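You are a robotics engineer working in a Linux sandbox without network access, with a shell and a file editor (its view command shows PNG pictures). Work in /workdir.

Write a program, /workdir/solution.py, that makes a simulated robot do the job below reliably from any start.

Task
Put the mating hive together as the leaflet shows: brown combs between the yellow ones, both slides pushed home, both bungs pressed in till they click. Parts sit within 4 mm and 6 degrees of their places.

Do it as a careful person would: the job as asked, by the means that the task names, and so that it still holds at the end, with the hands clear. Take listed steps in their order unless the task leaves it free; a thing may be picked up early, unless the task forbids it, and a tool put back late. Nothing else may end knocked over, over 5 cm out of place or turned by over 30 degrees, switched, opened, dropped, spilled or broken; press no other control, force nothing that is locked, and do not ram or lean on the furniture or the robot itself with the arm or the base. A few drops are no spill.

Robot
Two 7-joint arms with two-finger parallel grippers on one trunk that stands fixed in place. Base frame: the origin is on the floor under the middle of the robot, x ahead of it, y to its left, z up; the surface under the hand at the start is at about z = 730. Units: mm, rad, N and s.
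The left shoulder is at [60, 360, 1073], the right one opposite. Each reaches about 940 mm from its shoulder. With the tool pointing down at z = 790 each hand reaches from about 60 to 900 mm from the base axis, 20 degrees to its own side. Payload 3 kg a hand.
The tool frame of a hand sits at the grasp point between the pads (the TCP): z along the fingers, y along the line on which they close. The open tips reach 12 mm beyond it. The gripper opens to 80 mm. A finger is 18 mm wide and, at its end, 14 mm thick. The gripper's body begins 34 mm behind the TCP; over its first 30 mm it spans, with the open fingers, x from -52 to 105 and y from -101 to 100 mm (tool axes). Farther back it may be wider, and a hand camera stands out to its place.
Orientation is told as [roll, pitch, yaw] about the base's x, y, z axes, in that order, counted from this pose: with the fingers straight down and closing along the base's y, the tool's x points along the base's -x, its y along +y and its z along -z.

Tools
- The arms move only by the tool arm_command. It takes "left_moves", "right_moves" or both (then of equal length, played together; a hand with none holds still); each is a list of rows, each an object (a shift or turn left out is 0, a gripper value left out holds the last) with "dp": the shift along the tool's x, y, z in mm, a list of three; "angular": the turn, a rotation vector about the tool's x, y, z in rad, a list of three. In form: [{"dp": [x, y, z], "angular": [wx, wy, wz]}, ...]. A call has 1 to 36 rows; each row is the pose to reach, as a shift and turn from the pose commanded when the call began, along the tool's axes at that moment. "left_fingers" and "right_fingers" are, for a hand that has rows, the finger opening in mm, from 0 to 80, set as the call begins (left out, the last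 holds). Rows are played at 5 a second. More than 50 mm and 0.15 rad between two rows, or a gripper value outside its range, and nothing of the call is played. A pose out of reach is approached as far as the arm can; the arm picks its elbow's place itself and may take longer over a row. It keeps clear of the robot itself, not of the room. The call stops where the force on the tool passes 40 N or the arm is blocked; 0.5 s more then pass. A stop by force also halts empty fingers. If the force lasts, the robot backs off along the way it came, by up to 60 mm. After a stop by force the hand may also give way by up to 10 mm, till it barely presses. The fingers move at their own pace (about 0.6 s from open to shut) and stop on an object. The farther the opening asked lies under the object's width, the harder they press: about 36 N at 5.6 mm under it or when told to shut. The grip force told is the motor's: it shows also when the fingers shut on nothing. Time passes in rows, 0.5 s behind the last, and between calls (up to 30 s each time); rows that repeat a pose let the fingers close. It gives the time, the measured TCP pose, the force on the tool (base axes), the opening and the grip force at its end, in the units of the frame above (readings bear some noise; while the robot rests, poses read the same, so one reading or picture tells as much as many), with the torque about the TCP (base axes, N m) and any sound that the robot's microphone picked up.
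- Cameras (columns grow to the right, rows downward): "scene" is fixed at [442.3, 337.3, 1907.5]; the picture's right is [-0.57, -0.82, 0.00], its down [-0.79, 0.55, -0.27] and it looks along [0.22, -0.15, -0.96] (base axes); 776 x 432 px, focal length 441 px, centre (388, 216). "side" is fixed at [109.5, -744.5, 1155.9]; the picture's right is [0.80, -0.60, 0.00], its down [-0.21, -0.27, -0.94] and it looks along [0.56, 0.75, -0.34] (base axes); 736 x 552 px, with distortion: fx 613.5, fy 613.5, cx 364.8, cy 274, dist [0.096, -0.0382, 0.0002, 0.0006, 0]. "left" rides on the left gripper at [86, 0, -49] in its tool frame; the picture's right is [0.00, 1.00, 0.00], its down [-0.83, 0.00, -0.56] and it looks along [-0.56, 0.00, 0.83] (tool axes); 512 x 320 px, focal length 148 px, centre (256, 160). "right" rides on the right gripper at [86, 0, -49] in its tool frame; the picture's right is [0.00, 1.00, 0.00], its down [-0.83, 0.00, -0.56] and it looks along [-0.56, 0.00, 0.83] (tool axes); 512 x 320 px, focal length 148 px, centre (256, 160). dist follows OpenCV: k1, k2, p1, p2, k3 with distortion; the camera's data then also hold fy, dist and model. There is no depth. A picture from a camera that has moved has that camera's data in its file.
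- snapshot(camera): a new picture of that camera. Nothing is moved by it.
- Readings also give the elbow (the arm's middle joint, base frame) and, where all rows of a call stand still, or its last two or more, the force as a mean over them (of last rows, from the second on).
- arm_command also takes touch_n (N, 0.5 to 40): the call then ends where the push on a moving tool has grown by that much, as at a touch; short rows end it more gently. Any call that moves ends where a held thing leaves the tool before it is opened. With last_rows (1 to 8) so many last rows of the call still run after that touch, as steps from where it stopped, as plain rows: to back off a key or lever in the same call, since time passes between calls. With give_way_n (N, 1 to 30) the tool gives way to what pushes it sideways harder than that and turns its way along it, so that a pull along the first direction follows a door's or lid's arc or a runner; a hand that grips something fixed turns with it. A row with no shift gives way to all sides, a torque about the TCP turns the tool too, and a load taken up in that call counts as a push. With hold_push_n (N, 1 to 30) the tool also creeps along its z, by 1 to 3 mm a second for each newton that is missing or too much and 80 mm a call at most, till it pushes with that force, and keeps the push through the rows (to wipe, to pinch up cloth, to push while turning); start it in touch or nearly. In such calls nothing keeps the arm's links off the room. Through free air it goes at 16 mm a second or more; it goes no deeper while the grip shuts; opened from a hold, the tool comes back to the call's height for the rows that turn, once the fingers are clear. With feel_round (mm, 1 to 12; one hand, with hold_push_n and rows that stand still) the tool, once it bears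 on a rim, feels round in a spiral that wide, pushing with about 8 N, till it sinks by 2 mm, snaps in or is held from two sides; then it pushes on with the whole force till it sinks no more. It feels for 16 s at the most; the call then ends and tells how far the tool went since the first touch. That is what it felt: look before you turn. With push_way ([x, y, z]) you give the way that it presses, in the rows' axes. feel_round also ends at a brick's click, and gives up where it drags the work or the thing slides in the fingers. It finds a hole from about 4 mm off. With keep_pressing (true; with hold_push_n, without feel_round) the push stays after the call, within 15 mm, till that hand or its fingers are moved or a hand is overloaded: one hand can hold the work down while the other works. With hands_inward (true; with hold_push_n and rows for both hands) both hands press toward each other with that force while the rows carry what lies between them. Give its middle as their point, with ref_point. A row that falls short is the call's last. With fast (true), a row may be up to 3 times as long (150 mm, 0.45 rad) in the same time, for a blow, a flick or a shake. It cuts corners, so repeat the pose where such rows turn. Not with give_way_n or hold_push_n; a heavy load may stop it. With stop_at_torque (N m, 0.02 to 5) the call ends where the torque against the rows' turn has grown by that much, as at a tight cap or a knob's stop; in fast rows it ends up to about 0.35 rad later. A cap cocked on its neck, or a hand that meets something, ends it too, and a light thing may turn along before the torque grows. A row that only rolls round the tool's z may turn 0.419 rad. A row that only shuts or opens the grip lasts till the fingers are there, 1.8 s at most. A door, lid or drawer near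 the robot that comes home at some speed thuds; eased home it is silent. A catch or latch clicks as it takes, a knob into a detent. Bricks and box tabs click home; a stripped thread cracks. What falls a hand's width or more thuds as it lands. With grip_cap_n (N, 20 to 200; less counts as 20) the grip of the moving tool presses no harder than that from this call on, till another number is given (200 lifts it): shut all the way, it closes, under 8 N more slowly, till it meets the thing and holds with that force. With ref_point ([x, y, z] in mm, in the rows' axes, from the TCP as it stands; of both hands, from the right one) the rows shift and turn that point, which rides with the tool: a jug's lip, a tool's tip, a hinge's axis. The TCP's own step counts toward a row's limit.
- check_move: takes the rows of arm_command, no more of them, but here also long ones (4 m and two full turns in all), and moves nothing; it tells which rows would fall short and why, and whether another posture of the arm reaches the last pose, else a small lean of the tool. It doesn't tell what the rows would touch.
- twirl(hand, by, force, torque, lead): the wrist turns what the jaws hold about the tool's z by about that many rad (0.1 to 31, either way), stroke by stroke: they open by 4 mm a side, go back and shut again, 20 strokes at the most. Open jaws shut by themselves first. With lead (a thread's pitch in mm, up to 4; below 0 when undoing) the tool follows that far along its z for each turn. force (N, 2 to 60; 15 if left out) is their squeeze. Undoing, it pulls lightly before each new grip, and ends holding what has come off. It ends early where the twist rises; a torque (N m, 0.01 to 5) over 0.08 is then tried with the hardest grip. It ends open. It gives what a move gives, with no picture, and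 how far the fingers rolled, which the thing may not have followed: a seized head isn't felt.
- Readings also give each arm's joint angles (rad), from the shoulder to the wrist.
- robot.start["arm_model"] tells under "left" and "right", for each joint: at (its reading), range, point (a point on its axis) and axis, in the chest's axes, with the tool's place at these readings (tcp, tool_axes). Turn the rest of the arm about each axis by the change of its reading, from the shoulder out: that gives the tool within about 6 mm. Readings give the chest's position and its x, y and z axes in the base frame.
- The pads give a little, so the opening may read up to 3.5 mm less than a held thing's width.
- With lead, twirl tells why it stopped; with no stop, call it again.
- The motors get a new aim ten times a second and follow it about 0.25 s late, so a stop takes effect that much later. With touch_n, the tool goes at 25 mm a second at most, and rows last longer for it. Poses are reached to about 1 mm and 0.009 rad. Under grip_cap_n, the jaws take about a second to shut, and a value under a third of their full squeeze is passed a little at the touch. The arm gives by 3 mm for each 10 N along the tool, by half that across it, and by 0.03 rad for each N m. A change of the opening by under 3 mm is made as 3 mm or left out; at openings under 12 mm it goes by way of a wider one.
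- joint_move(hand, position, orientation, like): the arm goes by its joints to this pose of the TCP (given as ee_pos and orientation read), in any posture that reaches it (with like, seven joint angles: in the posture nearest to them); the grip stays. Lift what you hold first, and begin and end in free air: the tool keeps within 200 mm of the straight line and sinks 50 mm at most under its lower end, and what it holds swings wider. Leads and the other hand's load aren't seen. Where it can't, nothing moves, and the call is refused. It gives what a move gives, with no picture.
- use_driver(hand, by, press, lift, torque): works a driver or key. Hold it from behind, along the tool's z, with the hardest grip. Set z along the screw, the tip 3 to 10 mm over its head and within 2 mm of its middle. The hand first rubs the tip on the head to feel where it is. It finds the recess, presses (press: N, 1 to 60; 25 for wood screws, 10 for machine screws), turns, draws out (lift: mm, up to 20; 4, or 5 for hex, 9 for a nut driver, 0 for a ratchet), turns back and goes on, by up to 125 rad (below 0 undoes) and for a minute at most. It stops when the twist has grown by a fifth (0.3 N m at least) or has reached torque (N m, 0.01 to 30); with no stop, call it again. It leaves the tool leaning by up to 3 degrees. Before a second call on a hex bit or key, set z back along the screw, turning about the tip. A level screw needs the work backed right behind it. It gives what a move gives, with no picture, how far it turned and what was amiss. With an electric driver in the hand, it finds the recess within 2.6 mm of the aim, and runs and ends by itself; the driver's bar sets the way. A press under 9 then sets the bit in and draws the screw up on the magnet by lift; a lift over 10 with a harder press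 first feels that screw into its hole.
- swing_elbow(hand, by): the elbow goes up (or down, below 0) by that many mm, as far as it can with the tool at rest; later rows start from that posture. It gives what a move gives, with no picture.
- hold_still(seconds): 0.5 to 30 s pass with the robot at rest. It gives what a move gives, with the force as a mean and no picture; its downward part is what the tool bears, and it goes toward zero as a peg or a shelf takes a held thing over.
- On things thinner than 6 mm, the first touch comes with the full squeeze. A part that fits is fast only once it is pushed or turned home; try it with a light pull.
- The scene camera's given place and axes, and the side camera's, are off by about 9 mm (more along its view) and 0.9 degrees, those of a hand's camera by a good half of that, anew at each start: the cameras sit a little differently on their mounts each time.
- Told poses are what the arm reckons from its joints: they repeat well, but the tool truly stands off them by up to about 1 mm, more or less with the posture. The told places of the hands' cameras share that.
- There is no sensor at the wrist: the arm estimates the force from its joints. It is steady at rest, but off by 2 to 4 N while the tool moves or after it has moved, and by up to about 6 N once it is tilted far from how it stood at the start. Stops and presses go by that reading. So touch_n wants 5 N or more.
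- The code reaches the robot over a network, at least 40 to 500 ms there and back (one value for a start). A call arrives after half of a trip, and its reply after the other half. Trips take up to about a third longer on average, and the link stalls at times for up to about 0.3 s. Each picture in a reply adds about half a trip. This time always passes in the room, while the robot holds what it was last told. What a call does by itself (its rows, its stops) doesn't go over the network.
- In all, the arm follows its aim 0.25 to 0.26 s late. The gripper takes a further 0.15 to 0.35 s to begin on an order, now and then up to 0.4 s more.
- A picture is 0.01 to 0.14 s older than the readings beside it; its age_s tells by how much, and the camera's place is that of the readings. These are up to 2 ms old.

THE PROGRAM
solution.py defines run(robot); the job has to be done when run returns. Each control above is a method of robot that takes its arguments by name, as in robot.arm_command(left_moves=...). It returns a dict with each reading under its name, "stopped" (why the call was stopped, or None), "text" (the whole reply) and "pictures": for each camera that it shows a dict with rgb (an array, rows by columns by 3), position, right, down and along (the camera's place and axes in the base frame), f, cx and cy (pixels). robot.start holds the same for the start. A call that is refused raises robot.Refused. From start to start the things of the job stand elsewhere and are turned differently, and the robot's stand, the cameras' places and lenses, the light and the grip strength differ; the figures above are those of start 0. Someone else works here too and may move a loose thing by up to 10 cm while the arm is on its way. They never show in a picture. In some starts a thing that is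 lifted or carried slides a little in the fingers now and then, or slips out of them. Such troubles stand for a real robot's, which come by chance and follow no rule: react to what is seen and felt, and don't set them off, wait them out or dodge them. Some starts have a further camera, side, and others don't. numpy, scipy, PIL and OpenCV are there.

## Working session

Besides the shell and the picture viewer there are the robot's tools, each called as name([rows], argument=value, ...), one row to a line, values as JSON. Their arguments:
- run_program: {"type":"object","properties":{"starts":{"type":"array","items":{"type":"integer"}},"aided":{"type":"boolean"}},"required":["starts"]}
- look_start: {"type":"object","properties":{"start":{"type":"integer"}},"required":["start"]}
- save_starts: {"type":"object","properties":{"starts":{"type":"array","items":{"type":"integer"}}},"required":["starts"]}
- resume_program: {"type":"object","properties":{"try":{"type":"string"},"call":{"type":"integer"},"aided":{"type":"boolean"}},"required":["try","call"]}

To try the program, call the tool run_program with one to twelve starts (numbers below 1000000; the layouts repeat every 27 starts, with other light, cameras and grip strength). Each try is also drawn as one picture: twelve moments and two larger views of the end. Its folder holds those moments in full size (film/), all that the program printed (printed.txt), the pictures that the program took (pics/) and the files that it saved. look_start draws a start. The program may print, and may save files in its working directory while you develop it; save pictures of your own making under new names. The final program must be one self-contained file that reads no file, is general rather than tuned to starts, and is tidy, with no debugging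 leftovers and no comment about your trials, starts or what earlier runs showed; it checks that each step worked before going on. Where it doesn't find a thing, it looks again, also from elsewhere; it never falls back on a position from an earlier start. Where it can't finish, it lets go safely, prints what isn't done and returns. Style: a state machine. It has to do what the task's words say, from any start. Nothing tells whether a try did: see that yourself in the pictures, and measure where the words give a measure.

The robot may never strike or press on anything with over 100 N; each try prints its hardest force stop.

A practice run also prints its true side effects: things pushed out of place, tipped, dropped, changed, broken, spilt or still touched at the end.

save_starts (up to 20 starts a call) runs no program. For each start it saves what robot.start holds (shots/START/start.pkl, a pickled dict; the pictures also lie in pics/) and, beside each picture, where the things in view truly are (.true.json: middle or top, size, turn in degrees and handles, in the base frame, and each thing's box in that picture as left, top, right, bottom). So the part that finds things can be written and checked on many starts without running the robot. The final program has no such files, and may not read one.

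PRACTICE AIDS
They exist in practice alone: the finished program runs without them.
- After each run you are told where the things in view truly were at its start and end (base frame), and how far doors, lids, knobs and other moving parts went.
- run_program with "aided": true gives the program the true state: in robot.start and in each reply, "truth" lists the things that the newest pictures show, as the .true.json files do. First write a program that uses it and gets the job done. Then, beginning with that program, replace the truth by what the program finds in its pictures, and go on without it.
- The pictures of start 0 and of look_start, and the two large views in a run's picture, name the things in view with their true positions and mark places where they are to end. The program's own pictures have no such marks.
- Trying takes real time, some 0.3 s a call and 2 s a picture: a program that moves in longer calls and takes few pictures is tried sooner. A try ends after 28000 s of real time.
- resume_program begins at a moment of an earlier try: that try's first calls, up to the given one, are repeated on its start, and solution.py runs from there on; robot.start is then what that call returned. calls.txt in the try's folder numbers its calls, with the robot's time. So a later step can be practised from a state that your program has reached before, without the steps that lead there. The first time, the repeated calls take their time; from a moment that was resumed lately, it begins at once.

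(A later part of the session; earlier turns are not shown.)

```bash
cd /workdir && cat src/d_hunt.py src/e_arm.py
```

```text
class Hunt:
    """Searches for a fallen thing, however it lies, by the colours and edges that the known things don't explain."""

    def __init__(self, kind, views, known):
        self.kind, self.shape, self.views, self.known = kind, SHAPES[kind], views, known
        self.random = np.random.default_rng(0)
        self.skin = self.random.permutation(len(self.shape.skin))[:70]
        self.rims = self.random.permutation(np.flatnonzero(np.prod(self.shape.edge_sides, 1).sum(1) < 0.85))[:70]
        grids = [np.stack(np.meshgrid(*(np.arange(0, n, 2.0) for n in view.size)), -1) for view in views]
        casts = [[a.reshape(grid.shape[:2]) for a in view.cast(known, grid.reshape(-1, 2))[:2]] for view, grid in zip(views, grids)]
        self.reaches, colours = zip(*casts)
        self.stains = self._stains(colours)
        self.lines = [self._lines(view, *cast) for view, cast in zip(views, casts)]

    def _stains(self, colours):
        """How much likelier each pixel's colour is on the fallen thing than on what should be there."""
        pitch = np.array([0.1, 0.025, 0.05]) * (2 if self.kind in ("gate", "grid", "roof") else 1)
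        cells = [(colour, *np.clip(cv2.blur(view.logs, (3, 3))[::2, ::2] / pitch + 16.5, 0, 31).astype(int).transpose(2, 0, 1))
                 for view, colour in zip(self.views, colours)]
        tally = np.zeros((len(COLOURS), 32, 32, 32))
        for cell in cells:
            np.add.at(tally, cell, 1)
        usual = gaussian_filter(tally, (0, 1, 1, 1)) / (tally.sum((1, 2, 3), keepdims=True) + 1)
        grid, own = (np.moveaxis(np.indices((32, 32, 32)), 0, -1) - 16) * pitch, 0
        for k, (name, (mean, spread)) in enumerate(PAINTS.items()):
            misses = ((grid - mean) / spread) ** 2
            usual[k] *= np.exp(-misses[..., 1:].sum(-1) / 4)
            own = own + (name in LOOKS[self.kind]) * np.exp(-misses.sum(-1) / 2) * (pitch / spread).prod() / 16
        evidence = (own - usual - 1e-6) / (own + usual + 1e-5)
        evidence[ROBOT] = 0
        return [evidence[cell] for cell in cells]

    def _lines(self, view, reach, colour):
        """The edges that aren't those of known things: complex numbers whose angle is twice the edge's."""
        slopes = [cv2.Sobel(view.logs * np.float32([1, 2.5, 1.5]), -1, dx, 1 - dx) / 8 for dx in (1, 0)]
        lines = -((slopes[0] + 1j * slopes[1]) ** 2).sum(2)
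        lines /= abs(lines) + 0.03 ** 2
        lines = gaussian_filter(lines, 1.3)[::2, ::2]
        known = sum(cv2.morphologyEx(np.float32(layer), cv2.MORPH_GRADIENT, np.ones((3, 3))) for layer in (colour, np.log(reach) * 8))
        if self.kind == "bung":  # It has no long straight edges.
            lines *= 1.5 * np.clip(1.05 - abs(gaussian_filter(lines, 4)) / (gaussian_filter(abs(lines), 4) + 1e-3), 0, 0.67)
        return lines * np.where(known > 0.9, 0.2, 1) * (colour != ROBOT)

    def _shown(self, points):
        """For each view: the points' pixels, their cells in its maps, the ways to it, and how much each counts."""
        for view, reach in zip(self.views, self.reaches):
            pixels, inside = view.project(points)
            cells = tuple(np.moveaxis((pixels[..., ::-1] * inside[..., None] / 2 + 0.5).astype(int), -1, 0))
            way = view.pose[:3, 3] - points
            distance = np.sqrt(np.einsum("...i,...i", way, way))
            yield pixels, cells, way / distance[..., None], (inside & (distance < reach[cells] + 3)) * 250 / np.maximum(distance, 250)

    def _score(self, middles, turns, edges=1.0):
        shape, axes = self.shape, turns.as_matrix().transpose(0, 2, 1)
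        skin, normals = (shape.skin[self.skin] - shape.middle) @ axes + middles[:, None], shape.skin_normals[self.skin] @ axes
        score = -np.maximum(TABLE - skin[..., 2].min(1), 0) / 40
        for stains, (_, cells, ways, weight) in zip(self.stains, self._shown(skin)):
            score += (stains[cells] * weight * np.maximum(np.einsum("...i,...i", ways, normals), 0)).mean(1) * (0.3 if self.kind == "bung" else 1)
        if edges:
            rims = (shape.edge_points[self.rims] - shape.middle) @ axes + middles[:, None]
            ahead = rims + shape.edge_ways[self.rims] @ axes
            sides = [shape.edge_sides[self.rims, k] @ axes for k in (0, 1)]
            for view, lines, (pixels, cells, ways, weight) in zip(self.views, self.lines, self._shown(rims)):
                along = (view.project(ahead)[0] - pixels) @ [1, -1j]
                facing = np.maximum(*(np.einsum("...i,...i", ways, side) for side in sides)) > 0
                score += edges * (((lines[cells] * along ** 2).real / (abs(along) ** 2 + 0.01) - 0.08) * weight * facing).mean(1)
        return score

    def poses(self, last, radius, likely, count=1600):
        """The poses round the last known one that explain the most, by a random search that narrows down."""
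        shape, random = self.shape, self.random
        points = np.r_[last[:2, 3], TABLE + 80] + random.uniform(-1, 1, (200000, 3)) * (radius, radius, 80)
        points = points[points[:, 0] > MAP_X[0] + 30]
        maps = [gaussian_filter(abs(lines), 2) * 3 + stains * 0.3 if self.kind == "bung" else stains for lines, stains in zip(self.lines, self.stains)]
        promise = sum(layer[cells] * weight for layer, (_, cells, _, weight) in zip(maps, self._shown(points)))
        middles = random.permutation(points[np.argsort(-promise)[:int(count * shape.radius / 10)]])[:count]
        quats = Rotation.from_matrix(last[:3, :3]).as_quat() + random.normal(size=(count, 4)) * np.geomspace(0.1, 10, count)[:, None]
        for k, pose in enumerate(likely):
            middles[k::12] = apply(pose, shape.middle) + random.normal(size=middles[k::12].shape) * 12
            quats[k::12] = Rotation.from_matrix(pose[:3, :3]).as_quat() + random.normal(size=quats[k::12].shape) * 0.08
        turns = Rotation.from_quat(quats)
        for stage, spread in enumerate((1.0, 0.6, 0.35, 0.2, 0.1)):
            edges = stage / 2 + (self.kind == "bung")
            scores = self._score(middles, turns, edges)
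            for _ in range(12 + 14 * stage):
                steps = random.normal(size=(len(scores), 6)) * spread * random.random((len(scores), 1))
                trial = middles + steps[:, :3] * shape.radius / 3, Rotation.from_rotvec(steps[:, 3:] / 2) * turns
                tried = self._score(*trial, edges)
                better = (tried > scores)[:, None]
                middles, scores = np.where(better, trial[0], middles), np.maximum(scores, tried)
                turns = Rotation.from_quat(np.where(better, trial[1].as_quat(), turns.as_quat()))
            keep, quats = [], turns.as_quat()
            for k in np.argsort(-scores):  # The best ones go on, but only a few at each spot and none twice.
                near = np.linalg.norm(middles[keep] - middles[k], axis=1) < shape.radius / 2
                if near.sum() < len(scores) / 8 and not (near & (abs(quats[keep] @ quats[k]) > 0.99)).any():
                    keep.append(k)
            keep = keep[:len(scores) // 2]
            middles, turns = middles[keep], turns[keep]
        return [frame(middle, axes) @ shift(*-shape.middle) for middle, axes in zip(middles, turns.as_matrix())]

    def _merit(self, pose):
        return self._score(apply(pose, [self.shape.middle]), Rotation.from_matrix(pose[None, :3, :3]))[0]

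    def rated(self, pose):
        """A candidate that is fitted from that pose, after how well its edges and paints hold, less what it overlaps."""
        thing = Thing(self.kind, pose)
        fit({thing: stiffness(pose, 8, 10)}, nearest_views(self.views, thing, 5), self.known + [thing], (7, 4, 2))
        thing.paint = self._merit(thing.pose)
        overlap = -min(gap(self.shape, thing.pose, other.shape, other.pose, 0) for other in self.known)
        newness = max(thing.paint + 0.2, 0.01) ** (1.0 if self.kind == "bung" else 0.3)
        return (thing.match + thing.weakest) * newness * thing.seen ** 0.15 * 0.95 ** max(overlap - 3, 0), thing

    def _busyness(self, pose):
        """How many edges show where a queen grid at that pose has its plain top band."""
        band = apply(pose, list(itertools.product([0], range(-44, 45, 4), (90, 94, 98))))
        sums = [(abs(lines[cells]) @ weight, weight.sum()) for lines, (_, cells, _, weight) in zip(self.lines, self._shown(band))]
        return np.divide(*np.sum(sums + [(3, 10)], 0))

    def find(self, last, radius, likely=()):
        """The best candidate within that radius of the last known pose."""
        pool = [self.rated(pose) for pose in self.poses(last, radius, likely)[:40]]
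        for count in (4, 2, 1):
            pool.sort(key=lambda entry: -entry[0])
            for _, thing in pool[:count]:
                turned = [thing.pose @ about(self.shape.middle, frame([0, 0, 0], axes)) for axes in Rotation.create_group("O").as_matrix()]
                jolted = [thing.pose @ about(self.shape.middle, twist(self.random.normal(size=6) * (4, 4, 4, 0.1, 0.1, 0.1))) for _ in range(4)]
                pool += map(self.rated, sorted(turned, key=self._merit)[-8:] + jolted)
        thing = max(pool, key=lambda entry: entry[0])[1]
        if self.kind == "grid":  # Its outline is all but square.
            turned = [thing.pose @ about(self.shape.middle, turn("x", angle)) for angle in (0, 90, 180, 270)]
            thing = self.rated(min(turned, key=self._busyness))[1]
        elif self.kind == "bung":  # It is round, so its x axis can be taken to point downward.
            thing.pose = min((thing.pose @ turn("z", angle) for angle in range(0, 360, 2)), key=lambda pose: pose[2, 0])
        thing.rests = lean_of(thing.pose) < 5 and abs(thing.pose[2, 3] - TABLE) < 2.5
        return thing

# ---------------------------------------------------------------- the arms

SIDE = {"left": 1, "right": -1}
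OTHER = {"left": "right", "right": "left"}
UPPER_ARM, FOREARM, WRIST_OFFSET, HAND_LENGTH = 326.6, 392.8, 88.0, 207.0
FULL_STRETCH = 713.0
TWIST_RANGE = (-195.0, 105.0)


class Trouble(Exception):
    """A step didn't go as planned."""


def tool_pose(x, y, z, yaw=0.0, tilt=0.0):
    """Fingers down, turned by yaw, and tilted away from the hand camera's side."""
    return shift(x, y, z) @ turn("z", yaw) @ turn("y", -tilt) @ TOOL_DOWN


class Posture:
    """How an arm with its elbow up reaches a tool pose."""

    def __init__(self, hand, tool):
        self.hand, self.tool = hand, tool
        self.shoulder = np.array([60.0, 360.0 * SIDE[hand], 1073.0])
        z = tool[:3, 2]
        flange = tool[:3, 3] - HAND_LENGTH * z
        forearm = (flange - self.shoulder) * [1, 1, 0]
        for _ in range(5):
            link = forearm - (forearm @ z) * z
            self.link = link / (np.sqrt(link @ link) + 1e-9)
            self.wrist = flange - WRIST_OFFSET * self.link
            line = self.wrist - self.shoulder
            self.stretch, level = np.sqrt(line @ line), np.hypot(line[0], line[1])
            cosine = (FOREARM ** 2 + self.stretch ** 2 - UPPER_ARM ** 2) / (2 * FOREARM * self.stretch)
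            slope = np.arctan2(line[2], level) - np.arccos(min(cosine, 1))
            outward = line * [1, 1, 0] / level
            forearm = outward * np.cos(slope - 0.212) + UP * np.sin(slope - 0.212)
        self.elbow = self.wrist - FOREARM * (outward * np.cos(slope) + UP * np.sin(slope))
        self.bend = np.degrees(np.arccos(np.clip(forearm @ z, -1, 1)))
        lift = outward * -np.sin(slope - 0.212) + UP * np.cos(slope - 0.212)
        self.roll = np.degrees(np.arccos(np.clip(-unit(z - (z @ forearm) * forearm) @ lift, -1, 1)))
        turned = np.degrees(np.arctan2(-self.link @ tool[:3, 1], -self.link @ tool[:3, 0])) * SIDE[hand]
        self.twist = (turned + 225) % 360 - 225

    @property
    def feasible(self):
        return (330 < self.stretch < FULL_STRETCH and 8 < self.bend < 160 and self.roll < 95
                and TWIST_RANGE[0] < self.twist < TWIST_RANGE[1])

    @property
    def strain(self):
        """Zero for an easy posture, about one next to a limit."""
        excess = [(self.stretch - 680) / 30, (35 - self.bend) / 25, (self.roll - 45) / 40,
                  (self.twist - 80) / 30, (-170 - self.twist) / 30]
        return float((np.maximum(excess, 0) ** 2).sum())

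    def balls(self):
        """Centres and radii of balls that cover the wrist and the forearm."""
        flange = self.wrist + WRIST_OFFSET * self.link
        centres = [flange + self.tool[:3, 2] * k for k in (-30, 30, 85)] + list(np.linspace(self.wrist, self.elbow, 6))
        return np.array(centres), np.array([58, 58, 56, 85, 80, 72, 72, 72, 80])

    def twisted(self, twist):
        return self.tool @ turn("z", (self.twist - twist) * SIDE[self.hand])


def within_reach(hand, tool):
    """The pose, drawn in toward the shoulder if it is too far out."""
    for _ in range(2):
        posture = Posture(hand, tool)
        excess = max(posture.stretch - FULL_STRETCH + 2, 0)
        tool = shift(*(unit((posture.shoulder - posture.wrist) * [1, 1, 0]) * excess)) @ tool
    return tool


def sweep(hand, start, end, step=20.0):
    """Poses from start to end on a straight line, turning the way round that the wrist allows."""
    twists = Posture(hand, start).twist, Posture(hand, end).twist
    axis = np.cross(start[:3, 2], end[:3, 2])
    tip = unit(axis) * np.arctan2(np.linalg.norm(axis), start[:3, 2] @ end[:3, 2])
    count = int(max(apart(start, end)[0] / step, abs(twists[1] - twists[0]) * 4 / step,
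                    np.degrees(np.linalg.norm(tip)) * 4 / step)) + 1
    poses = []
    for share in np.arange(1, count) / count:
        tool = twist(np.r_[0, 0, 0, tip * share]) @ start
        tool[:3, 3] = start[:3, 3] + (end[:3, 3] - start[:3, 3]) * share
        poses.append(Posture(hand, within_reach(hand, tool)).twisted(twists[0] + (twists[1] - twists[0]) * share))
    return poses + [end]


def paced(start, poses, pace, spin):
    """Rows along a path of poses: at most pace mm and spin degrees each, eased at both ends."""
    path = [start] + list(poses)
    marks = np.cumsum([0] + [max(d / pace, a / spin, 1e-6) for d, a in map(apart, path, path[1:])])
    count = int(np.ceil(marks[-1] + min(marks[-1], 2.0)))
    speeds = np.minimum(np.minimum(np.arange(1, count + 1), np.arange(count, 0, -1)) / 3, 1)
    rows = []
    for mark in np.cumsum(speeds) / speeds.sum() * marks[-1]:
        k = min(max(np.searchsorted(marks, mark), 1), len(marks) - 1)
        rows.append(between(path[k - 1], path[k], (mark - marks[k - 1]) / (marks[k] - marks[k - 1])))
    return rows


class Arms:
    """The robot's controls in terms of poses in the base frame."""

    def __init__(self, robot):
        self.robot, self.reply = robot, robot.start
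        self.mounts = {camera: np.eye(4) for camera in HANDS + ("scene",)}
        self.aims = {hand: self.tool(hand) for hand in HANDS}
        self.clicks = 0

    def tool(self, hand):
        axes = Rotation.from_euler("xyz", self.reply[hand + "_orientation"]).as_matrix()
        return frame(self.reply[hand + "_ee_pos"], axes) @ TOOL_DOWN

    def opening(self, hand):
        return self.reply[hand + "_opening"]

    def wound_up(self, hand):
        """Whether the shoulder's joints have crept far round against each other."""
        return max(abs(self.reply[hand + "_joint angles"][k]) for k in (0, 2)) > 1.3

    def unwind(self, hand):
        swing, nod, swivel, *rest = self.reply[hand + "_joint angles"]
        like = [np.radians(wrap(np.degrees(swing + swivel))), nod * np.cos(swivel), 0.0, *rest]
        try:
            self.reply = self.robot.joint_move(hand=hand, position=list(self.reply[hand + "_ee_pos"]), like=like,
                                               orientation=list(self.reply[hand + "_orientation"]))
        except self.robot.Refused:
            return
        self.aims[hand] = self.tool(hand)

    def play(self, hand, rows, fingers=None, **options):
        """Plays rows of poses; gives the reason if the arm stopped on the way."""
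        for first in range(0, len(rows), 36):
            batch = rows[first:first + 36]
            steps = [untwist(inverse(self.aims[hand]) @ row) for row in batch]
            order = {hand + "_moves": [{"dp": s[:3].tolist(), "angular": s[3:].tolist()} for s in steps]}
            if fingers is not None:
                order[hand + "_fingers"] = float(fingers)
            self.reply = self.robot.arm_command(**order, **options)
            self.clicks += any(line.startswith("heard") and ("snap" in line or "click" in line)
                               for line in self.reply["text"].splitlines())
            miss = max(apart(self.tool(hand), batch[-1]))
            stopped = self.reply["stopped"] or ("out of reach" if "out of reach" in self.reply["text"] and miss > 6 else None)
            # Rows count from the commanded pose, round which the joints' friction scatters the measured one.
            self.aims[hand] = between(batch[-1], self.tool(hand), 1.0 if stopped or miss > 3 else 0.3)
            if stopped:
                return stopped
        return None

    def move(self, hand, *poses, pace=35.0, spin=6.0, **options):
        rows = paced(self.aims[hand], poses, pace, spin)
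        return self.play(hand, rows + rows[-1:], **options)

    def travel(self, hand, *poses, **options):
        """A move through what should be free air."""
        stopped = self.move(hand, *poses, **options)
        if stopped:
            raise Trouble(f"the {hand} arm stopped: {stopped}")

    def fingers(self, hand, opening):
        """Sets the fingers, once more if a stop halted them; gives the opening reached."""
        for _ in range(3):
            if not self.play(hand, [self.aims[hand]] * 4, fingers=opening):
                break
        return self.opening(hand)

    def snapshot(self, camera):
        picture = self.robot.snapshot(camera=camera)["pictures"][camera]
        return View(camera, picture, self.mounts, {hand: self.tool(hand) for hand in HANDS},
                    {hand: self.opening(hand) for hand in HANDS})
```

```bash
cd /workdir && sed -n 1,300p src/f_plan.py
```

```text
# ------------------------------------------------------------------ planning

@dataclass(eq=False)
class Grip:
    """The tool's pose in a thing's frame, the thing's width there, and how wide the fingers come to it."""
    pose: np.ndarray
    width: float
    opening: float
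    cost: float

    @cached_property
    def corners(self):
        """The corners of the open hand, in the thing's frame."""
        return np.vstack([apply(pose, shape.corners) for shape, pose in hand_bodies(self.pose, self.opening)])


Transfer = namedtuple("Transfer", "thing hand grip place track", defaults=[None])
Pull = namedtuple("Pull", "thing hand press way")
Push = namedtuple("Push", "thing hand poke")
FLIPS = (np.eye(4), HALF_TURN)
HOVER = 70.0
BENCH_EDGE = 545.0
TIPS = {"gate": -76, "bung": 17}  # How far out of an attitude of rest a part can be let go, to tip into it.
SLOT_WAYS = {"rack": ((108, 0), [(9, 2)]), "block": ((30, 0), [(20, 14)])}


class Place:
    """Where a thing is to go: a pose on a host (or on the bench), and the way in as shifts from it.

    A plain number stands for a shift outward.  The catches are the stretches on which the thing could snag.
    A thing that is let go leaning tips into the settled pose."""

    def __init__(self, host, pose, way=(10, 0), catches=(), outward=UP, settled=None):
        self.host, self.pose, self.catches = host, pose, catches
        self.settled = pose if settled is None else settled
        self.outward = np.array(outward, float)
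        self.way = [self.outward * offset if np.isscalar(offset) else np.array(offset, float) for offset in way]

    def at(self, offset=(0, 0, 0)):
        return (self.host.pose if self.host else np.eye(4)) @ shift(*offset) @ self.pose

    def miss(self, pose):
        """How far out of this place a thing at that pose is, and how far to the side of the way in."""
        offset = (self.host.pose[:3, :3].T if self.host else np.eye(3)) @ (pose - self.at())[:3, 3]
        return offset @ self.outward, offset - offset @ self.outward * self.outward


def present_place(thing):
    """The place in which a thing stands, for putting it back."""
    if not thing.host:
        return Place(None, thing.pose)
    return Place(thing.host, inverse(thing.host.pose) @ thing.pose, *SLOT_WAYS[thing.host.kind])


def pinch(x, y, tip, yaw, tilt):
    """The tool pose that has the fingers' lowest corner at that height."""
    angle = np.radians(tilt)
    return tool_pose(x, y, tip + 12.6 * np.cos(angle) + 9.5 * abs(np.sin(angle)), yaw, tilt)


def poking(point, way, tool):
    """The pose, turned like tool, at which shut fingertips that come that way touch the point."""
    edge = apply(tool, [9.5 * np.clip(10 * tool[:3, 0] @ way, -1, 1), 0, 12])
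    return shift(*(point - edge)) @ tool


def fan(x, y, tip, yaw, width, opening, tilts=(0, 10, 20, 30), cost=0.0):
    """Grips from above, with the hand tilted either way."""
    return [Grip(pinch(x, y, tip, yaw + side, way * tilt), width, opening, cost + 0.5 * (tilt / 30) ** 2)
            for tilt in tilts for way in (1, -1)[:1 + (tilt > 0)] for side in (0, 180)]


def slanted(x, z, lean, width, opening, cost=0.0, turned=np.eye(4)):
    """The two grips that close along y, with the hand leaning by that angle."""
    return [Grip(turned @ tool_pose(x, 0, z, 0, lean) @ flip, width, opening, cost) for flip in FLIPS]


def round_rim(half, height, width, opening, inset=8):
    """Grips on the two faces of a plate, all round its rim."""
    grips = []
    for y, z in set(itertools.product((-1, 0, 1), repeat=2)) - {(0, 0)}:
        depth, spread = (inset, 60) if y and z else (inset - 4, 30)
        anchor = shift(0, y * (half - depth), height / 2 + z * (height / 2 - depth)) @ turn("x", np.degrees(np.arctan2(-y, z)))
        for lean in range(-spread, spread + 1, 15):
            grips += slanted(0, 0, lean, width, opening, abs(lean) / 100, anchor @ turn("z", 90))
    return grips


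def by_lugs():
    """Grips on a lug of a frame that lies flat."""
    return [grip for end in (-1, 1) for face in (-1, 1) for lean, out, up in ((20, 64.5, 7.6), (30, 65.5, 8.2), (40, 66.2, 8.3))
            for grip in slanted(0, 0, end * lean, 10, 26, lean / 60,
                                shift(face * up, end * out, 87) @ turn("y", 90 * face) @ turn("z", -90))]


GRIPS = {
    "body": [grip for y in (-62, 62) for x in (-88, -45, 0, 36, 90) for grip in fan(x, y, 88, 0, 14, 36, (0, 15), abs(x) / 200)],
    "floor": [Grip(tool_pose(0, -24.5, 17, 90, tilt), 22.6, 45, (tilt - 22) / 20) for tilt in (22, 27)]
    + fan(0, -20.5, 4, 90, 22.6, 45, (0,), 1.0),
    "gate": [grip for lean in (5, 15, 25, 35, 45, 55, 70, 90, 110)
             for grip in slanted(-18.5, 70 if lean < 30 else 67, lean, 15.2, 34, 0.5 * ((lean - 25) / 30) ** 2)]
    + [replace(grip, pose=turn("y", -90) @ grip.pose) for grip in fan(65.5, 0, 3.5, 90, 17, 34, (0, 12, 24, 34), 2)],
    "grid": fan(0, 0, 82, 90, 3.8, 24),
    "feeder": fan(0, 0, 78, 0, 8, 30, (0, 8, 16, 24)),
    "comb": fan(0, 0, 77, 90, 16, 28, (0, 10, 20, 28, 35)) + fan(0, 0, 83, 90, 16, 22.5, cost=1.0),
    "foundation": fan(0, 0, 85.5, 90, 16, 28, (0, 10, 20, 28, 35)) + fan(0, 0, 85.5, 90, 16, 22.5, cost=1.0),
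    "crown": fan(0, 0, 8.5, 0, 14.6, 40) + fan(0, 0, 8.5, 90, 54, 78, cost=0.2),
    "bung": [grip for yaw in range(0, 180, 30) for grip in fan(0, 0, 10.5, yaw, 33.6, 56, (0, 15, 28))],
    "roof": fan(0, 0, 70, 0, 17.6, 42, (0, 10, 20, 30)),
}
# For a part that has fallen over: further grips, and the attitudes in which it can rest halfway to upright.
RESCUES = {
    "gate": ([grip for x, z, opening in ((0, 58, 76), (0, 64, 68), (5, 28, 70)) for lean in range(-132, 130, 12)
              for grip in slanted(x, z, lean, 59.6, opening, (76 - opening) / 20)]
             + [replace(grip, cost=grip.cost + 1) for grip in round_rim(29.8, 74, 4, 26)], [turn("y", GATE_RESTS[1])]),
    "grid": (round_rim(54, 104, 3.8, 26, 10), [turn("x", 90), turn("x", -90)]),
    "feeder": (round_rim(51, 98.4, 46.2, 68, 12) + [grip for way in (-1, 1) for lean in (36, 42, 50)
                                                    for grip in slanted(way * 3, 92, way * lean, 8, 28)],
               [turn("x", 90), turn("x", -90)]),
    "bung": ([grip for yaw in range(0, 360, 30) for lean in (42, 48, 62, 75, 90, 105, 120, 133)
              for grip in slanted(0, 0, lean, 33.6, 56, 0, shift(z=16 if lean < 90 else 7) @ turn("z", yaw)
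                                  @ turn("y", -lean) @ shift(z=3) @ turn("y", lean))], [turn("y", 90)]),
    **dict.fromkeys(FRAMES, (round_rim(50, 92, 15.4, 32) + by_lugs() + fan(0, 0, 87.5, 90, 16, 26, cost=1.0),
                             [turn("x", 82.4), turn("x", -82.4)])),
}
# Where shut fingertips can push a part home, in the axes of its host and from its origin, and at what cost.
POKES = {"floor": [(poking(np.array([x, y, z]), np.array([0, 1, 0]), tool_pose(0, 0, 0, 90 + yaw, tilt) @ flip),
                    abs(x) / 50 + abs(yaw) / 40 + abs(tilt - 28) / 30)
                   for x, y, z in ((0, -30.7, 11), (-50, -7.3, 9), (50, -7.3, 9))
                   for yaw in (0, -20, 20) for tilt in (16, 28, 36) for flip in FLIPS],
         "bung": [(poking(22.4 * UP, -UP, tool_pose(0, 0, 0, yaw, tilt)), abs(tilt) / 40)
                  for yaw in range(0, 360, 30) for tilt in (0, -15, 15, -28, 28)]}


def gap(one, pose, other, other_pose, limit):
    """The distance between two shapes, or the limit if they are farther apart."""
    relative = inverse(other_pose) @ pose
    if np.linalg.norm(apply(relative, one.middle) - other.middle) > one.radius + other.radius + limit:
        return limit
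    least = limit
    for source, target, T in ((one, other, relative), (other, one, inverse(relative))):
        points = apply(T, source.shell)
        points = points[((points > target.low - limit - 4) & (points < target.high + limit + 4)).all(1)]
        if not len(points):
            break
        least = min(least, target.distance(points).min())
    return least


def shape_clear(shape, pose, things, margin):
    return all(gap(shape, pose, thing.shape, thing.pose, margin) >= margin for thing in things)


def hand_clear(hand, tool, opening, things, margin=0.5):
    """Whether the fingers keep that margin from the bench and the things, and the rest of the arm a wider one."""
    for shape, pose in hand_bodies(tool, opening):
        room = margin if shape is FINGER else margin + 2.5
        if apply(pose, shape.corners)[:, 2].min() < TABLE + room or not shape_clear(shape, pose, things, room):
            return False
    centres, radii = Posture(hand, tool).balls()
    return all((thing.shape.distance(apply(inverse(thing.pose), centres)) > radii + margin).all()
               for thing in things if apply(thing.pose, thing.shape.corners)[:, 2].max() > (centres[:, 2] - radii).min())


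def effort(hand, *tools):
    """The worst strain in these poses; infinite if the arm can't take one of them."""
    worst = 0.0
    for tool in tools:
        posture = tool[2, 2] < -0.3 and Posture(hand, tool)
        if not (posture and posture.feasible):
            return np.inf
        worst = max(worst, posture.strain)
    return worst


def winding(hand, start, end):
    """By how many degrees the wrist turns between two poses."""
    return abs(Posture(hand, end).twist - Posture(hand, start).twist)


def above(tool, height):
    """The pose from which a hand comes down to this one; a tilted hand goes the last bit along its fingers."""
    steep = tool[2, 2] > -0.75 or abs(tool[2, 1]) > 0.15
    return shift(z=height) @ tool @ shift(z=-20 if steep else -7 * (tool[2, 2] > -0.97))


def shaft_clear(hand, tool, opening, things):
    """Whether a hand can come down to this pose."""
    shaft = [tool] + [above(tool, z) for z in (2, 10, 20, 40, HOVER, 110)]
    return all(hand_clear(hand, pose, opening, things) for pose in shaft)


def letting_go(thing, grip, place):
    """The opening at which a hand lets go."""
    return grip.width + 4 if thing.kind in FRAMES and place.host else grip.opening


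def family(thing, things):
    """A thing with all that it carries."""
    return [thing] + [member for guest in things if guest.host is thing for member in family(guest, things)]


def without(things, *unwanted):
    return [thing for thing in things if thing not in unwanted]


class Planner:
    """Finds ways to move one thing, with all that it carries, among the others."""

    def __init__(self, thing, things, fallen=False):
        grips, attitudes = RESCUES[thing.kind] if fallen else ([], [])
        self.thing, self.grips, self.tip = thing, GRIPS[thing.kind] + grips, TIPS.get(thing.kind, 0) * fallen
        self.attitudes = attitudes + [turn("y", GATE_RESTS[0] if thing.kind == "gate" else 0)]
        self.members = family(thing, things)
        self.others = without(things, *self.members)

    def copies(self, pose):
        """The thing and its guests as they would stand with the thing at that pose."""
        moved, copies = pose @ inverse(self.thing.pose), {}
        for member in self.members:
            copies[member] = Thing(member.kind, moved @ member.pose, host=copies.get(member.host))
        return list(copies.values())

    def options(self, poses, among=None):
        """The hands and grips whose arm can hold the thing in all these poses, easiest first."""
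        if among is None:
            among = [(1.5 * self.thing.failed_grips.count((hand, grip)), hand, grip) for hand in HANDS for grip in self.grips]
        lowest = min(poses, key=lambda pose: pose[2, 3])[2]
        rated = [(max(cost, grip.cost + effort(hand, *(pose @ grip.pose for pose in poses))), hand, grip)
                 for cost, hand, grip in among if (grip.corners @ lowest[:3]).min() + lowest[3] > TABLE]
        return sorted((option for option in rated if option[0] < np.inf), key=lambda option: option[0])

    def takes(self, pose, among=None):
        return self.options([pose, shift(z=HOVER) @ pose], among)

    def puts(self, place, among=None):
        return self.options([place.at(offset) for offset in place.way], among)

    def can_take(self, hand, grip, pose):
        return shaft_clear(hand, pose @ grip.pose, grip.opening, self.others + self.copies(pose))

    def can_put(self, hand, grip, place):
        end = place.at(place.way[-1])
        shares = () if place.settled is place.pose else (0.2, 0.4, 0.6)
        falling = [Thing(self.thing.kind, between(place.pose, place.settled, share)) for share in shares]
        if self.thing.kind == "gate" and place.host and place.host.kind == "body" and (grip.pose @ CAMERA)[0, 3] > 0:
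            return False  # The wall would hide the gate from the hand's camera.
        return (shaft_clear(hand, end @ grip.pose, letting_go(self.thing, grip, place), self.others + self.copies(end) + falling)
                and all(hand_clear(hand, place.at(offset) @ grip.pose, grip.width, self.others) for offset in place.way))

    def way_free(self, place):
        """Whether the thing itself has room on its way in."""
        hive = place.host and (place.host.host or place.host)
        strangers = without(self.others, *family(hive, self.others)) if hive else self.others
        return all(shape_clear(member.shape, member.pose, strangers, 3 if place.host else 14)
                   for offset in place.way for member in self.copies(place.at(offset)))

    def beginnings(self):
        """The hands and grips that can take the thing from where it is."""
        return (option for option in self.takes(self.thing.pose) if self.can_take(*option[1:], self.thing.pose))

    def endings(self, places):
        """The hands and grips that can put the thing in one of these places."""
        found = set()
        for place in filter(self.way_free, places):
            for cost, hand, grip in self.puts(place):
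                if (hand, grip) not in found and self.can_put(hand, grip, place):
                    found.add((hand, grip))
                    yield cost, hand, grip

    def direct(self, places, pose=None):
        """The easiest transfer with one grip to any of these places, or None."""
        pose = self.thing.pose if pose is None else pose
        takes, can_take = self.takes(pose), lru_cache(None)(partial(self.can_take, pose=pose))
        options = [(cost + winding(hand, pose @ grip.pose, place.at() @ grip.pose) / 300, hand, grip, place)
                   for place in places if self.way_free(place) for cost, hand, grip in self.puts(place, takes)]
        for _, hand, grip, place in sorted(options, key=lambda option: option[0]):
            if can_take(hand, grip) and self.can_put(hand, grip, place):
                return Transfer(self.thing, hand, grip, place)
        return None

    def spots(self):
        """Groups of places in which the thing could be set down, the handiest first."""
        rests = [resting(self.thing.kind, attitude) for attitude in self.attitudes]
        if self.thing.kind == "grid":
            return ([Place(block, slot @ flip @ rest, *SLOT_WAYS["block"]) for rest in rests for flip in FLIPS]
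                    for block in self.others if block.kind == "block" for slot in BLOCK_SLOTS)
        spots = sorted(itertools.product(range(590, 760, 30), range(-320, 321, 40)),
                       key=lambda spot: np.hypot(3 * (spot[0] - 600), spot[1]))
        rests = [turn("z", yaw) @ rest for rest in rests for yaw in range(0, 360, 30)]
        return ([Place(None, on_table(x, y, 0) @ rest) for rest in rests
                 if x + apply(rest, self.thing.shape.corners)[:, 0].min() > BENCH_EDGE] for x, y in spots[:60])

    def arrivals(self, place):
        """A place of rest, and if there is one, the place from which the thing tips into it."""
        if not self.tip or place.pose[2, 0] > 0.5:
            return [place]
        tip, corners = turn("y", self.tip), self.thing.shape.corners
```

```bash
cd /workdir && sed -n 301,600p src/f_plan.py; cat src/g_bench.py
```

```text
        pivot = corners[apply(place.pose @ tip, corners)[:, 2].argmin()]
        return [place, Place(None, place.pose @ about(pivot, tip), settled=place.pose)]

    def rests(self, places, beginnings=None):
        """Free places, in reach of one of these beginnings, from which one grip takes the thing to one of these places."""
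        endings = list(self.endings(places[:24]))
        for group in self.spots() if endings else ():
            rated = []
            for place in group:
                in_reach = beginnings is None or any(self.puts(arrival, beginnings) for arrival in self.arrivals(place))
                if in_reach and (place.host or self.way_free(place)):
                    options = (cost for cost, *option in self.takes(place.at(), endings)[:4] if self.can_take(*option, place.at()))
                    rated.append((next(options, np.inf), place))
            yield from (place for cost, place in sorted(rated, key=lambda pair: pair[0]) if cost < 1.8)

    def relay(self, places):
        """A transfer to a place from which the thing can be taken on, or None."""
        beginnings = list(self.beginnings())
        rests = itertools.islice(self.rests(places, beginnings), 60 if beginnings else 0)
        for place in itertools.chain.from_iterable(map(self.arrivals, rests)):
            for _, hand, grip in self.puts(place, beginnings)[:6]:
                if self.can_put(hand, grip, place):
                    return Transfer(self.thing, hand, grip, place)
        return None

    def push(self, place):
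        """The easiest way to push the thing home in that place, or None."""
        seat = place.host.pose @ shift(*place.pose[:3, 3])
        start = shift(*(max(place.miss(self.thing.pose)[0], 0) + 9) * place.host.pose[:3, :3] @ place.outward) @ seat
        rated = [(cost + effort(hand, seat @ poke, above(start @ poke, 45)), hand, poke)
                 for hand in HANDS for poke, cost in POKES[self.thing.kind]]
        for cost, hand, poke in sorted(rated, key=lambda option: option[0]):
            if (cost < np.inf and shaft_clear(hand, start @ poke, 0, self.others + [self.thing])
                    and hand_clear(hand, seat @ poke, 0, self.others)):
                return Push(self.thing, hand, inverse(place.host.pose) @ seat @ poke)
        return None

    def find(self, places):
        """The next move that brings the thing toward one of these places, or None."""
        last_resort = self.rescue if self.thing.kind in RESCUES else self.pull
        return self.direct(places) or self.relay(places) or last_resort(places)

    def rescue(self, places):
        """A move toward setting the thing up again when the usual grips don't serve as it lies, or None."""
        rescuer = Planner(self.thing, self.others + self.members, fallen=True)
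        rests = itertools.islice(self.rests(places), 36 * any(rescuer.beginnings()))
        rests = [place for rest in rests for place in rescuer.arrivals(rest)]
        return rescuer.direct(rests) or rescuer.relay(rests)

    def make_room(self, places):
        """A transfer that takes a loose neighbour out of the way, or None."""
        things, middle = self.others + self.members, self.thing.middle
        for other in sorted(self.others, key=lambda other: np.linalg.norm(other.middle - middle))[:5]:
            built_in = other.host and other.host.kind in ("body", "crown")
            if other.kind in PARTS and not built_in and Planner(self.thing, without(things, other)).find(places):
                mover = Planner(other, things)
                return mover.direct([place for group in mover.spots() for place in group[::2]
                                     if np.linalg.norm(place.at()[:3, 3] - middle) > 130 + other.shape.radius][:120])
        return None

    def pull(self, places):
        """How to press on the ridge of a roof that is out of reach and slide it nearer, or None."""
        pose, pulls = self.thing.pose, []
        hand = "left" if pose[1, 3] > 0 else "right"
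        shoulder = np.array([60, 360 * SIDE[hand], TABLE])
        for along in (0, -70, 70, -120, 120) if self.thing.kind == "roof" and any(self.endings(places)) else ():
            point = apply(pose, [along, 0, self.thing.shape.high[2]])
            heading = np.degrees(np.arctan2(*(point - shoulder)[1::-1]))
            presses = (pinch(*point + 4 * UP, heading, tilt) for tilt in (0, 10, 20, 30, 38, 45))
            press = next((press for press in presses if effort(hand, press, shift(z=HOVER) @ press) < 1
                          and shaft_clear(hand, press, 0, self.others + [self.thing])), None)
            for angle in () if press is None else (0, 30, -30, 60, -60):
                step, moved = apply(turn("z", heading + angle), [-20, 0, 0]), pose
                for count in range(1, 9):
                    moved = towed(moved, along, step)
                    if not (shape_clear(self.thing.shape, moved, self.others, 12)
                            and hand_clear(hand, shift(*count * step) @ press, 0, self.others + self.copies(moved))):
                        break
                    pulls.append((count + abs(along) / 60, moved, Pull(self.thing, hand, press, count * step)))
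        for _, moved, pull in sorted(pulls, key=lambda option: option[0]):
            if self.direct(places, moved) and self.direct(places, shift(x=15) @ moved):
                return pull
        return min(pulls, key=lambda option: np.linalg.norm(option[1][:3, 3] - shoulder), default=[None])[-1]


def towed(pose, along, step, gyration=140.0):
    """Where a thing slides to when a point on its x axis is moved by that step."""
    forward, sideways, _ = pose[:3, :3].T @ step
    share = sideways / (along ** 2 + gyration ** 2)
    return pose @ shift(forward, share * gyration ** 2) @ turn("z", np.degrees(share * along))


def route(hand, start, end, opening, things, load=None):
    """A path up from start, across and down to end that is clear, for a load (in the tool's frame) too."""
    def free(tool):
        return ((load is None or shape_clear(load.shape, tool @ load.pose, things, 8)
                 and apply(tool @ load.pose, load.shape.corners)[:, 2].min() > TABLE + 5)
                and Posture(hand, tool).stretch < FULL_STRETCH + 2 and hand_clear(hand, tool, opening, things, 8))

    level = max(start[2, 3], end[2, 3])
    for rise in range(0, 260, 20):
        ends = [within_reach(hand, shift(z=level + rise - pose[2, 3]) @ pose) for pose in (start, end)]
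        line = [ends[0]] + sweep(hand, *ends)
        for bulge in (0, 45, 90)[:1 + 2 * (len(line) > 6)]:
            path = [shift(x=-bulge * np.sin(np.pi * k / (len(line) - 1))) @ tool for k, tool in enumerate(line)]
            if all(free(path[k]) for k in np.argsort(np.arange(len(path)) * 0.618 % 1)):
                return path + [end]
    return None


def awkwardness(x, y, yaw, step):
    """How badly the body stands for that step.  The slides need room in front of it, the rest wants it near."""
    depth = x - (815 if step.kind in ("floor", "gate") else 730)
    return (depth / 45) ** 2 + ((y + 15) / 60) ** 2 + (wrap(yaw + 90) / 20) ** 2


class Stands:
    """Where on the bench the body can be slid to, and by which way."""

    GRID = np.stack(np.meshgrid(np.arange(700, 1001, 10), np.arange(-260, 201, 10), np.arange(-180, 180, 5), indexing="ij"), -1)

    def __init__(self, body, things):
        self.body, self.planner, self.nodes = body, Planner(body, things), self.GRID.reshape(-1, 3)
        self.room = self._room()
        toll = 1 + (np.maximum(24 - self.room, 0) / 6) ** 3 + np.maximum(self.nodes[:, 0] - 890, 0) / 15
        index, links = np.arange(len(self.nodes)).reshape(self.GRID.shape[:3]), []
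        for step in list(itertools.product((-1, 0, 1), repeat=3))[:13]:
            a, b = index.ravel(), np.roll(index, step, (0, 1, 2)).ravel()
            near = (abs(self.nodes[a, :2] - self.nodes[b, :2]) <= 10).all(1)
            links.append(np.c_[a, b, np.linalg.norm(step) * (toll[a] + toll[b]) / 2][near])
        a, b, length = np.vstack(links).T
        self.here = np.r_[body.pose[:2, 3], yaw_of(body.pose)]
        start = np.argmin(np.hypot(*(self.nodes[:, :2] - self.here[:2]).T) + abs(wrap(self.nodes[:, 2] - self.here[2])))
        graph = csr_matrix((length, (a.astype(int), b.astype(int))), shape=(len(toll), len(toll)))
        self.cost, self.previous = dijkstra(graph, False, start, return_predecessors=True)

    def _room(self):
        """For each stand, the distance between the body's outline and the nearest other thing."""
        def cells(points):
            return np.clip((points[..., :2] - (400, -800)) / 2, 0, 799).round().astype(np.int32)

        free = np.ones((800, 800), np.uint8)
        for thing in self.planner.others:
            cv2.fillConvexPoly(free, cv2.convexHull(cells(apply(thing.pose, thing.shape.corners))), 0)
        distance = 2 * (cv2.distanceTransform(free, cv2.DIST_L2, 5) - cv2.distanceTransform(1 - free, cv2.DIST_L2, 5))
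        outline = np.vstack([apply(member.pose, member.shape.edge_points[::3]) for member in self.planner.copies(np.eye(4))])
        outline = outline[(outline[:, 2] < 20) & ((abs(outline[:, :2]) > (135, 68)).any(1))]
        room = np.zeros(self.GRID.shape[:3])
        for k, yaw in enumerate(self.GRID[0, 0, :, 2]):
            where = cells(self.GRID[:, :, k, None, :2] + apply(turn("z", yaw), outline)[:, :2])
            room[:, :, k] = distance[where[..., 1], where[..., 0]].min(-1)
        return room.ravel()

    def suits(self, node, step, part, direct):
        """Whether the step can be done with the body there, or a little off that stand."""
        for slack in ((3, 0, 0), (-3, 3, 0), (-3, -3, 0)):
            copies = self.planner.copies(on_table(*self.nodes[node] + slack))
            things = self.planner.others + copies
            if any(copy.kind == "floor" and not Planner(copy, things).push(leaflet()[0].places(copies[0])[0]) for copy in copies):
                return False
            mover, places = Planner(part, things), step.places(next(copy for copy in copies if copy.kind == step.host))
            if part not in self.planner.members and not (mover.direct(places) if direct else mover.find(places)):
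                return False
        return True

    def better(self, step, part, gain=-np.inf):
        """The first drag toward a stand that suits the step and is by that gain less awkward, or None."""
        rating = awkwardness(*self.nodes.T, step)
        allowed = (self.room > 9) & (self.cost > 0) & (abs(self.nodes[:, 2] + 90) <= 20) & (rating < awkwardness(*self.here, step) - gain)
        goals = np.flatnonzero(allowed)
        goals = goals[np.argsort((rating + self.cost / 40 + np.maximum(20 - self.room, 0) / 10)[goals])]
        goal = next(itertools.chain((node for node in goals[:900] if self.suits(node, step, part, True)),
                                    (node for node in goals[:900:23] if self.suits(node, step, part, False))), None)
        return None if goal is None else self._drag(self._path(goal))

    def _path(self, node):
        nodes = [node]
        while self.previous[nodes[-1]] >= 0:
            nodes.append(self.previous[nodes[-1]])
        stands = np.vstack([self.here] + [self.nodes[k] for k in (nodes[:-1] or nodes)[::-1]])
        stands[:, 2] = np.unwrap(stands[:, 2], period=360)
        for _ in range(3):
            stands[1:-1] = (stands[:-2] + stands[1:-1] + stands[2:]) / 3
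        return [on_table(*stand) for stand in stands]

    def _drag(self, path):
        """The grip that takes the body farthest along the path."""
        planner, rated = self.planner, []
        for _, hand, grip in planner.takes(path[0]):
            strains = list(itertools.takewhile(lambda strain: strain < 1.3, (effort(hand, pose @ grip.pose) for pose in path)))
            if len(strains) > 1:
                rated.append((grip.cost + max(strains) - len(strains) - 3 * (len(strains) == len(path)), len(strains), hand, grip))
        for _, count, hand, grip in sorted(rated, key=lambda option: option[0]):
            if (planner.can_take(hand, grip, path[0]) and planner.can_take(hand, grip, path[count - 1])
                    and all(hand_clear(hand, pose @ grip.pose, grip.width, planner.others, 5) for pose in path[:count:2])):
                return Transfer(self.body, hand, grip, Place(None, path[count - 1]), path[1:count])
        return None


# ---------------------------------------------------------------- the leaflet

class Step:
    """One part's place in the hive, and how far the work on it has come."""

    def __init__(self, name, kind, seat, way, *catches, host="body", outward=UP):
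        self.name, self.kind, self.seat, self.way, self.catches = name, kind, seat, way, catches
        self.host, self.outward = host, outward
        self.thing, self.done, self.clicked = None, False, False
        self.plans = self.pushes = self.setbacks = 0

    def places(self, host):
        turns = {"floor": (0,), "gate": (0,), "bung": range(0, 360, 30)}.get(self.kind, (0, 180))
        return [Place(host, self.seat @ turn("z", angle), self.way, self.catches, self.outward) for angle in turns]

    def place(self):
        """The place that the step's part is nearest to."""
        return min(self.places(self.thing.host), key=lambda place: apart(place.at(), self.thing.pose)[1])

    def misses(self):
        """How far the part is out of its place, to the side of it, and turned from it."""
        if not (self.thing and self.thing.host and self.thing.host.kind == self.host):
            return np.inf, np.inf, np.inf
        place, pose = self.place(), self.thing.pose
        out, aside = place.miss(pose)
        return out, np.linalg.norm(aside), lean_of(pose) if self.kind == "bung" else apart(place.at(), pose)[1]

    def entered(self):
        """Whether the part only wants a push."""
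        out, aside, angle = self.misses()
        return self.kind in POKES and out < self.catches[-1][0] + 3 and aside < 5 and angle < 12

    def accept(self):
        """Notes the step as done.  All but the crown board is held in place more exactly than it can be measured."""
        self.done = True
        if self.kind != "crown":
            self.thing.pose = self.place().at()

    def seated(self, slack=0.0):
        """Whether the part is in its place; a bung must have clicked, or be right down after the hardest pushes."""
        out, aside, angle = self.misses()
        if self.kind == "bung":
            return (self.clicked or self.pushes > 2 and out < 1.2) and max(abs(out), aside) < 5
        return (-4 < out - slack < (1.8 if self.kind == "floor" else 3.0) and angle < 5.5
                and aside - slack < (2.2 if self.kind == "crown" else 3.3))


def leaflet():
    return ([Step("floor slide", "floor", shift(0, -69, 8.7), [(0, -134, 25), 134, 70, 14], (128, 119), outward=(0, -1, 0)),
             Step("entrance slide", "gate", shift(-139, 0, 16.5), [(-10, 0, 66), 62, 0], (53, 47)),
             Step("queen grid", "grid", shift(GROOVE, 0, 17), [120, 0], (94, 87)),
             Step("feeder", "feeder", shift(95.5, 0, 17), [120, 0], (108, 90))]
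            + [Step(f"brown comb {k}", "comb", shift(NOTCHES[k], 0, 29), [108, 0], (14, 2)) for k in (2, 1, 3)]
            + [Step("yellow frame by the grid", "foundation", shift(NOTCHES[4], 0, 29), [108, 7.5], (14, 8)),
               Step("yellow frame by the entrance", "foundation", shift(NOTCHES[0], 0, 29), [108, 11.5], (14, 12)),
               Step("crown board", "crown", shift(0, 0, 125), [20, 0], (3, 2))]
            + [Step(f"bung {k + 1}", "bung", shift(x, 0, 0), [22, 0], (7, 5), host="crown") for k, x in enumerate(HOLES)]
            + [Step("roof", "roof", shift(0, 0, 111.5), [52, 0], (22, 17), (14, 9))])


# ----------------------------------------------------------------- the bench

# How a part may have slid or swung between the pads, in the tool's frame.
SLIPS = ([shift(x, 0, z) for x, z in ((-4, 0), (4, 0), (-9, 0), (9, 0), (0, 5), (0, 10))]
         + [shift(z=z) @ turn("y", angle) for angle in (-16, -7, 7, 16) for z in (0, 5)])


class Lost(Exception):
    """A thing isn't where it was thought to be."""

    def __init__(self, thing):
        super().__init__(f"the {thing.kind} isn't where it was")
        self.thing = thing


def jolts(pose):
    """Shifts by which a thing at that pose may have been knocked aside."""
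    ways = [apply(turn("z", yaw_of(pose) + angle), [1, 0, 0]) for angle in (0, 90, 180, 270)]
    return [shift(*way * distance) for way in ways for distance in (8, 16)]


def in_fingers(thing):
    """The prior for a held thing: it can slide and turn only in the plane of the pads."""
    return stiffness(thing.pose, (3, 0.8, 3), (1, 3, 0.8))


def untouched(thing):
    """The prior for a thing that has hardly moved, so that a poor view can't undo a good one."""
    return stiffness(thing.pose, (0.4, 0.4, 0.05), (0.03, 0.03, 0.2))


def gripped(pose, grip):
    """The pose in the tool's frame that a thing at that pose takes when the jaws shut on it."""
    slack = untwist(pose @ grip.pose) * [1, 0, 1, 0, 1, 0]
    return twist(slack) @ inverse(grip.pose)


class Bench:
    """What is known of the things on the bench."""

    def __init__(self):
        self.things = []

    def all(self, kind):
        return [thing for thing in self.things if thing.kind == kind]

    @property
    def standing(self):
        return [thing for thing in self.things if not thing.hand]

    @property
    def held(self):
        return next((thing for thing in self.things if thing.hand and not thing.host), None)

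    def relocate(self, thing, pose):
        """Puts a thing at that pose; what it carries goes along."""
        moved = pose @ inverse(thing.pose)
        for member in family(thing, self.things):
            member.pose = moved @ member.pose

    def hand_over(self, thing, pose, hand=None, host=None):
        """Notes that a thing, with what it carries, is now at that pose in a hand, or on a host or the bench."""
        self.relocate(thing, pose)
        thing.host, thing.rests = host, False
        for member in family(thing, self.things):
            member.hand = hand

    def _fit(self, thing, views, spans, starts, prior, favour=0.0):
        """Takes the best of the fits from these starting poses; the first one is favoured by that much."""
        results = []
        for start in starts:
            self.relocate(thing, start)
            fit({thing: prior(thing)}, views, self.things, spans)
            results.append((thing.match + thing.weakest + favour * (not results), thing.match, thing.weakest, thing.pose))
            thing.pose = start
        _, thing.match, thing.weakest, pose = max(results, key=lambda result: result[0])
        self.relocate(thing, pose)

    def measure(self, thing, views, spans=(6, 3, 2), guesses=(), favour=0.0):
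        """Corrects the pose of a standing thing from these views; raises Lost if they don't show it."""
        before = thing.pose
        if thing.rests and lean_of(before) < 5:
            before = on_table(*before[:2, 3], yaw_of(before))
        self._fit(thing, views, spans, [before, *guesses], loose, favour)
        if thing.weakest < 0.5 and not thing.host:
            self._fit(thing, views, spans, [thing.pose] + [nudge @ thing.pose for nudge in jolts(thing.pose)], loose)
        plausible = thing.match > 0.45 and (thing.seen > 200 or max(apart(before, thing.pose)) < 2.5)
        least = (0.27 if thing.host else 0.33 if plausible else 0.39) - 0.07 * thing.false_alarms
        if thing.weakest < least or thing.match < 0.25 < thing.seen / 40:
            self.relocate(thing, before)
            raise Lost(thing)
        moved = np.linalg.norm(thing.middle - apply(before, thing.shape.middle))
        if thing.grain > 3.2 and moved < 3 * thing.grain and not thing.host:
            self.relocate(thing, before)  # From afar, so small a change can't be told from the camera's own error.
        elif thing.rests:
            self._has_stayed(thing, views, before, untouched, 0.1)

    def _has_stayed(self, thing, views, before, prior, margin):
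        """Gives up a new fit for one close to the pose before, unless the new one is by that margin better."""
        pose, match, weakest = thing.pose, thing.match, thing.weakest
        self._fit(thing, views, (2,), [before], prior)
        if (match - thing.match) / 2 + weakest - thing.weakest < margin:
            return True
        self.relocate(thing, pose)
        thing.match, thing.weakest = match, weakest
        return False

    def measure_held(self, thing, views, margin):
        """Corrects the pose of a thing between the fingers, if another one fits by that margin better."""
        before = thing.pose
        self._fit(thing, views, (5, 3, 2), [before], in_fingers)
        if thing.match < 0.6 or thing.weakest < 0.42:
            first, score = thing.pose, thing.match + thing.weakest
            self._fit(thing, views, (4, 2), [slip @ before for slip in SLIPS], in_fingers)
            if thing.match + thing.weakest < score + 0.1:
                self._fit(thing, views, (2,), [first], in_fingers)
        if margin and self._has_stayed(thing, views, before, lambda _: stiffness(before, 0.5, 0.5), margin):
            self.relocate(thing, before)

    def locate(self, thing, views, spans=(6, 3, 2), place=None):
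        """Measures a thing after what it stands on, trying it also all along the last of its way into that place."""
        if thing.host:
            self.locate(thing.host, views, spans)
        guesses = [place.at(place.outward * out) for out in (0, 5, 10, 15)] if place else []
        if place and thing.kind in FRAMES:  # One that is in line with its notches has dropped into them.
            thing.pose, guesses[0] = guesses[0], thing.pose
        if thing.kind == "gate" and not (thing.host or thing.rests):  # From afar, its tab may have been overlooked.
            guesses = [thing.pose @ about([0, 0, 37], turn(axis, 180)) for axis in "xyz"]
        # A small part's height shows poorly from above, so it takes a clearly better fit to overrule the expected one.
        favour = 0.25 * bool(place and thing.kind not in ("floor", "crown"))
        self.measure(thing, views, (3, 2) if thing.host else spans, guesses, favour)

    def find_again(self, thing, views, radius, likely=(), fallen=False, least=0.4):
        """Searches these views for a lost thing: in the likely places, and within that radius of where it was."""
        finder = Finder(views, without(self.standing, *family(thing, self.things)))
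        likely = [Thing(thing.kind, thing.pose, thing.rests, thing.host)] + [
            Thing(thing.kind, place.at(), not place.host and lean_of(place.pose) < 1, place.host) for place in likely]
        found = finder.best(likely, (5, 3, 2))
        if not (found and found.weakest > 0.5):
            found = max(found, finder.find(thing.kind, np.r_[thing.middle[:2], radius]), key=credit)
        if fallen:
            seeds = [one.pose for one in likely[1:] + [found] if one]
            lying = Hunt(thing.kind, views, finder.known).find(thing.pose, radius, seeds)
            if lying and not (found and found.match + found.weakest > lying.match + lying.weakest - 0.1):
                found = lying
        if not found or found.weakest < least:
            return False
        flips = FLIPS if thing.kind in ("rack", "block", "crown") else FLIPS[:1]
        pose = min((found.pose @ flip for flip in flips), key=lambda pose: apart(pose, thing.pose)[1])
        thing.false_alarms = thing.false_alarms + 1 if np.linalg.norm(found.middle - thing.middle) < 4 else 0
        self.relocate(thing, pose)
        thing.rests, thing.host, thing.match, thing.weakest = found.rests, found.host, found.match, found.weakest
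        return True
```

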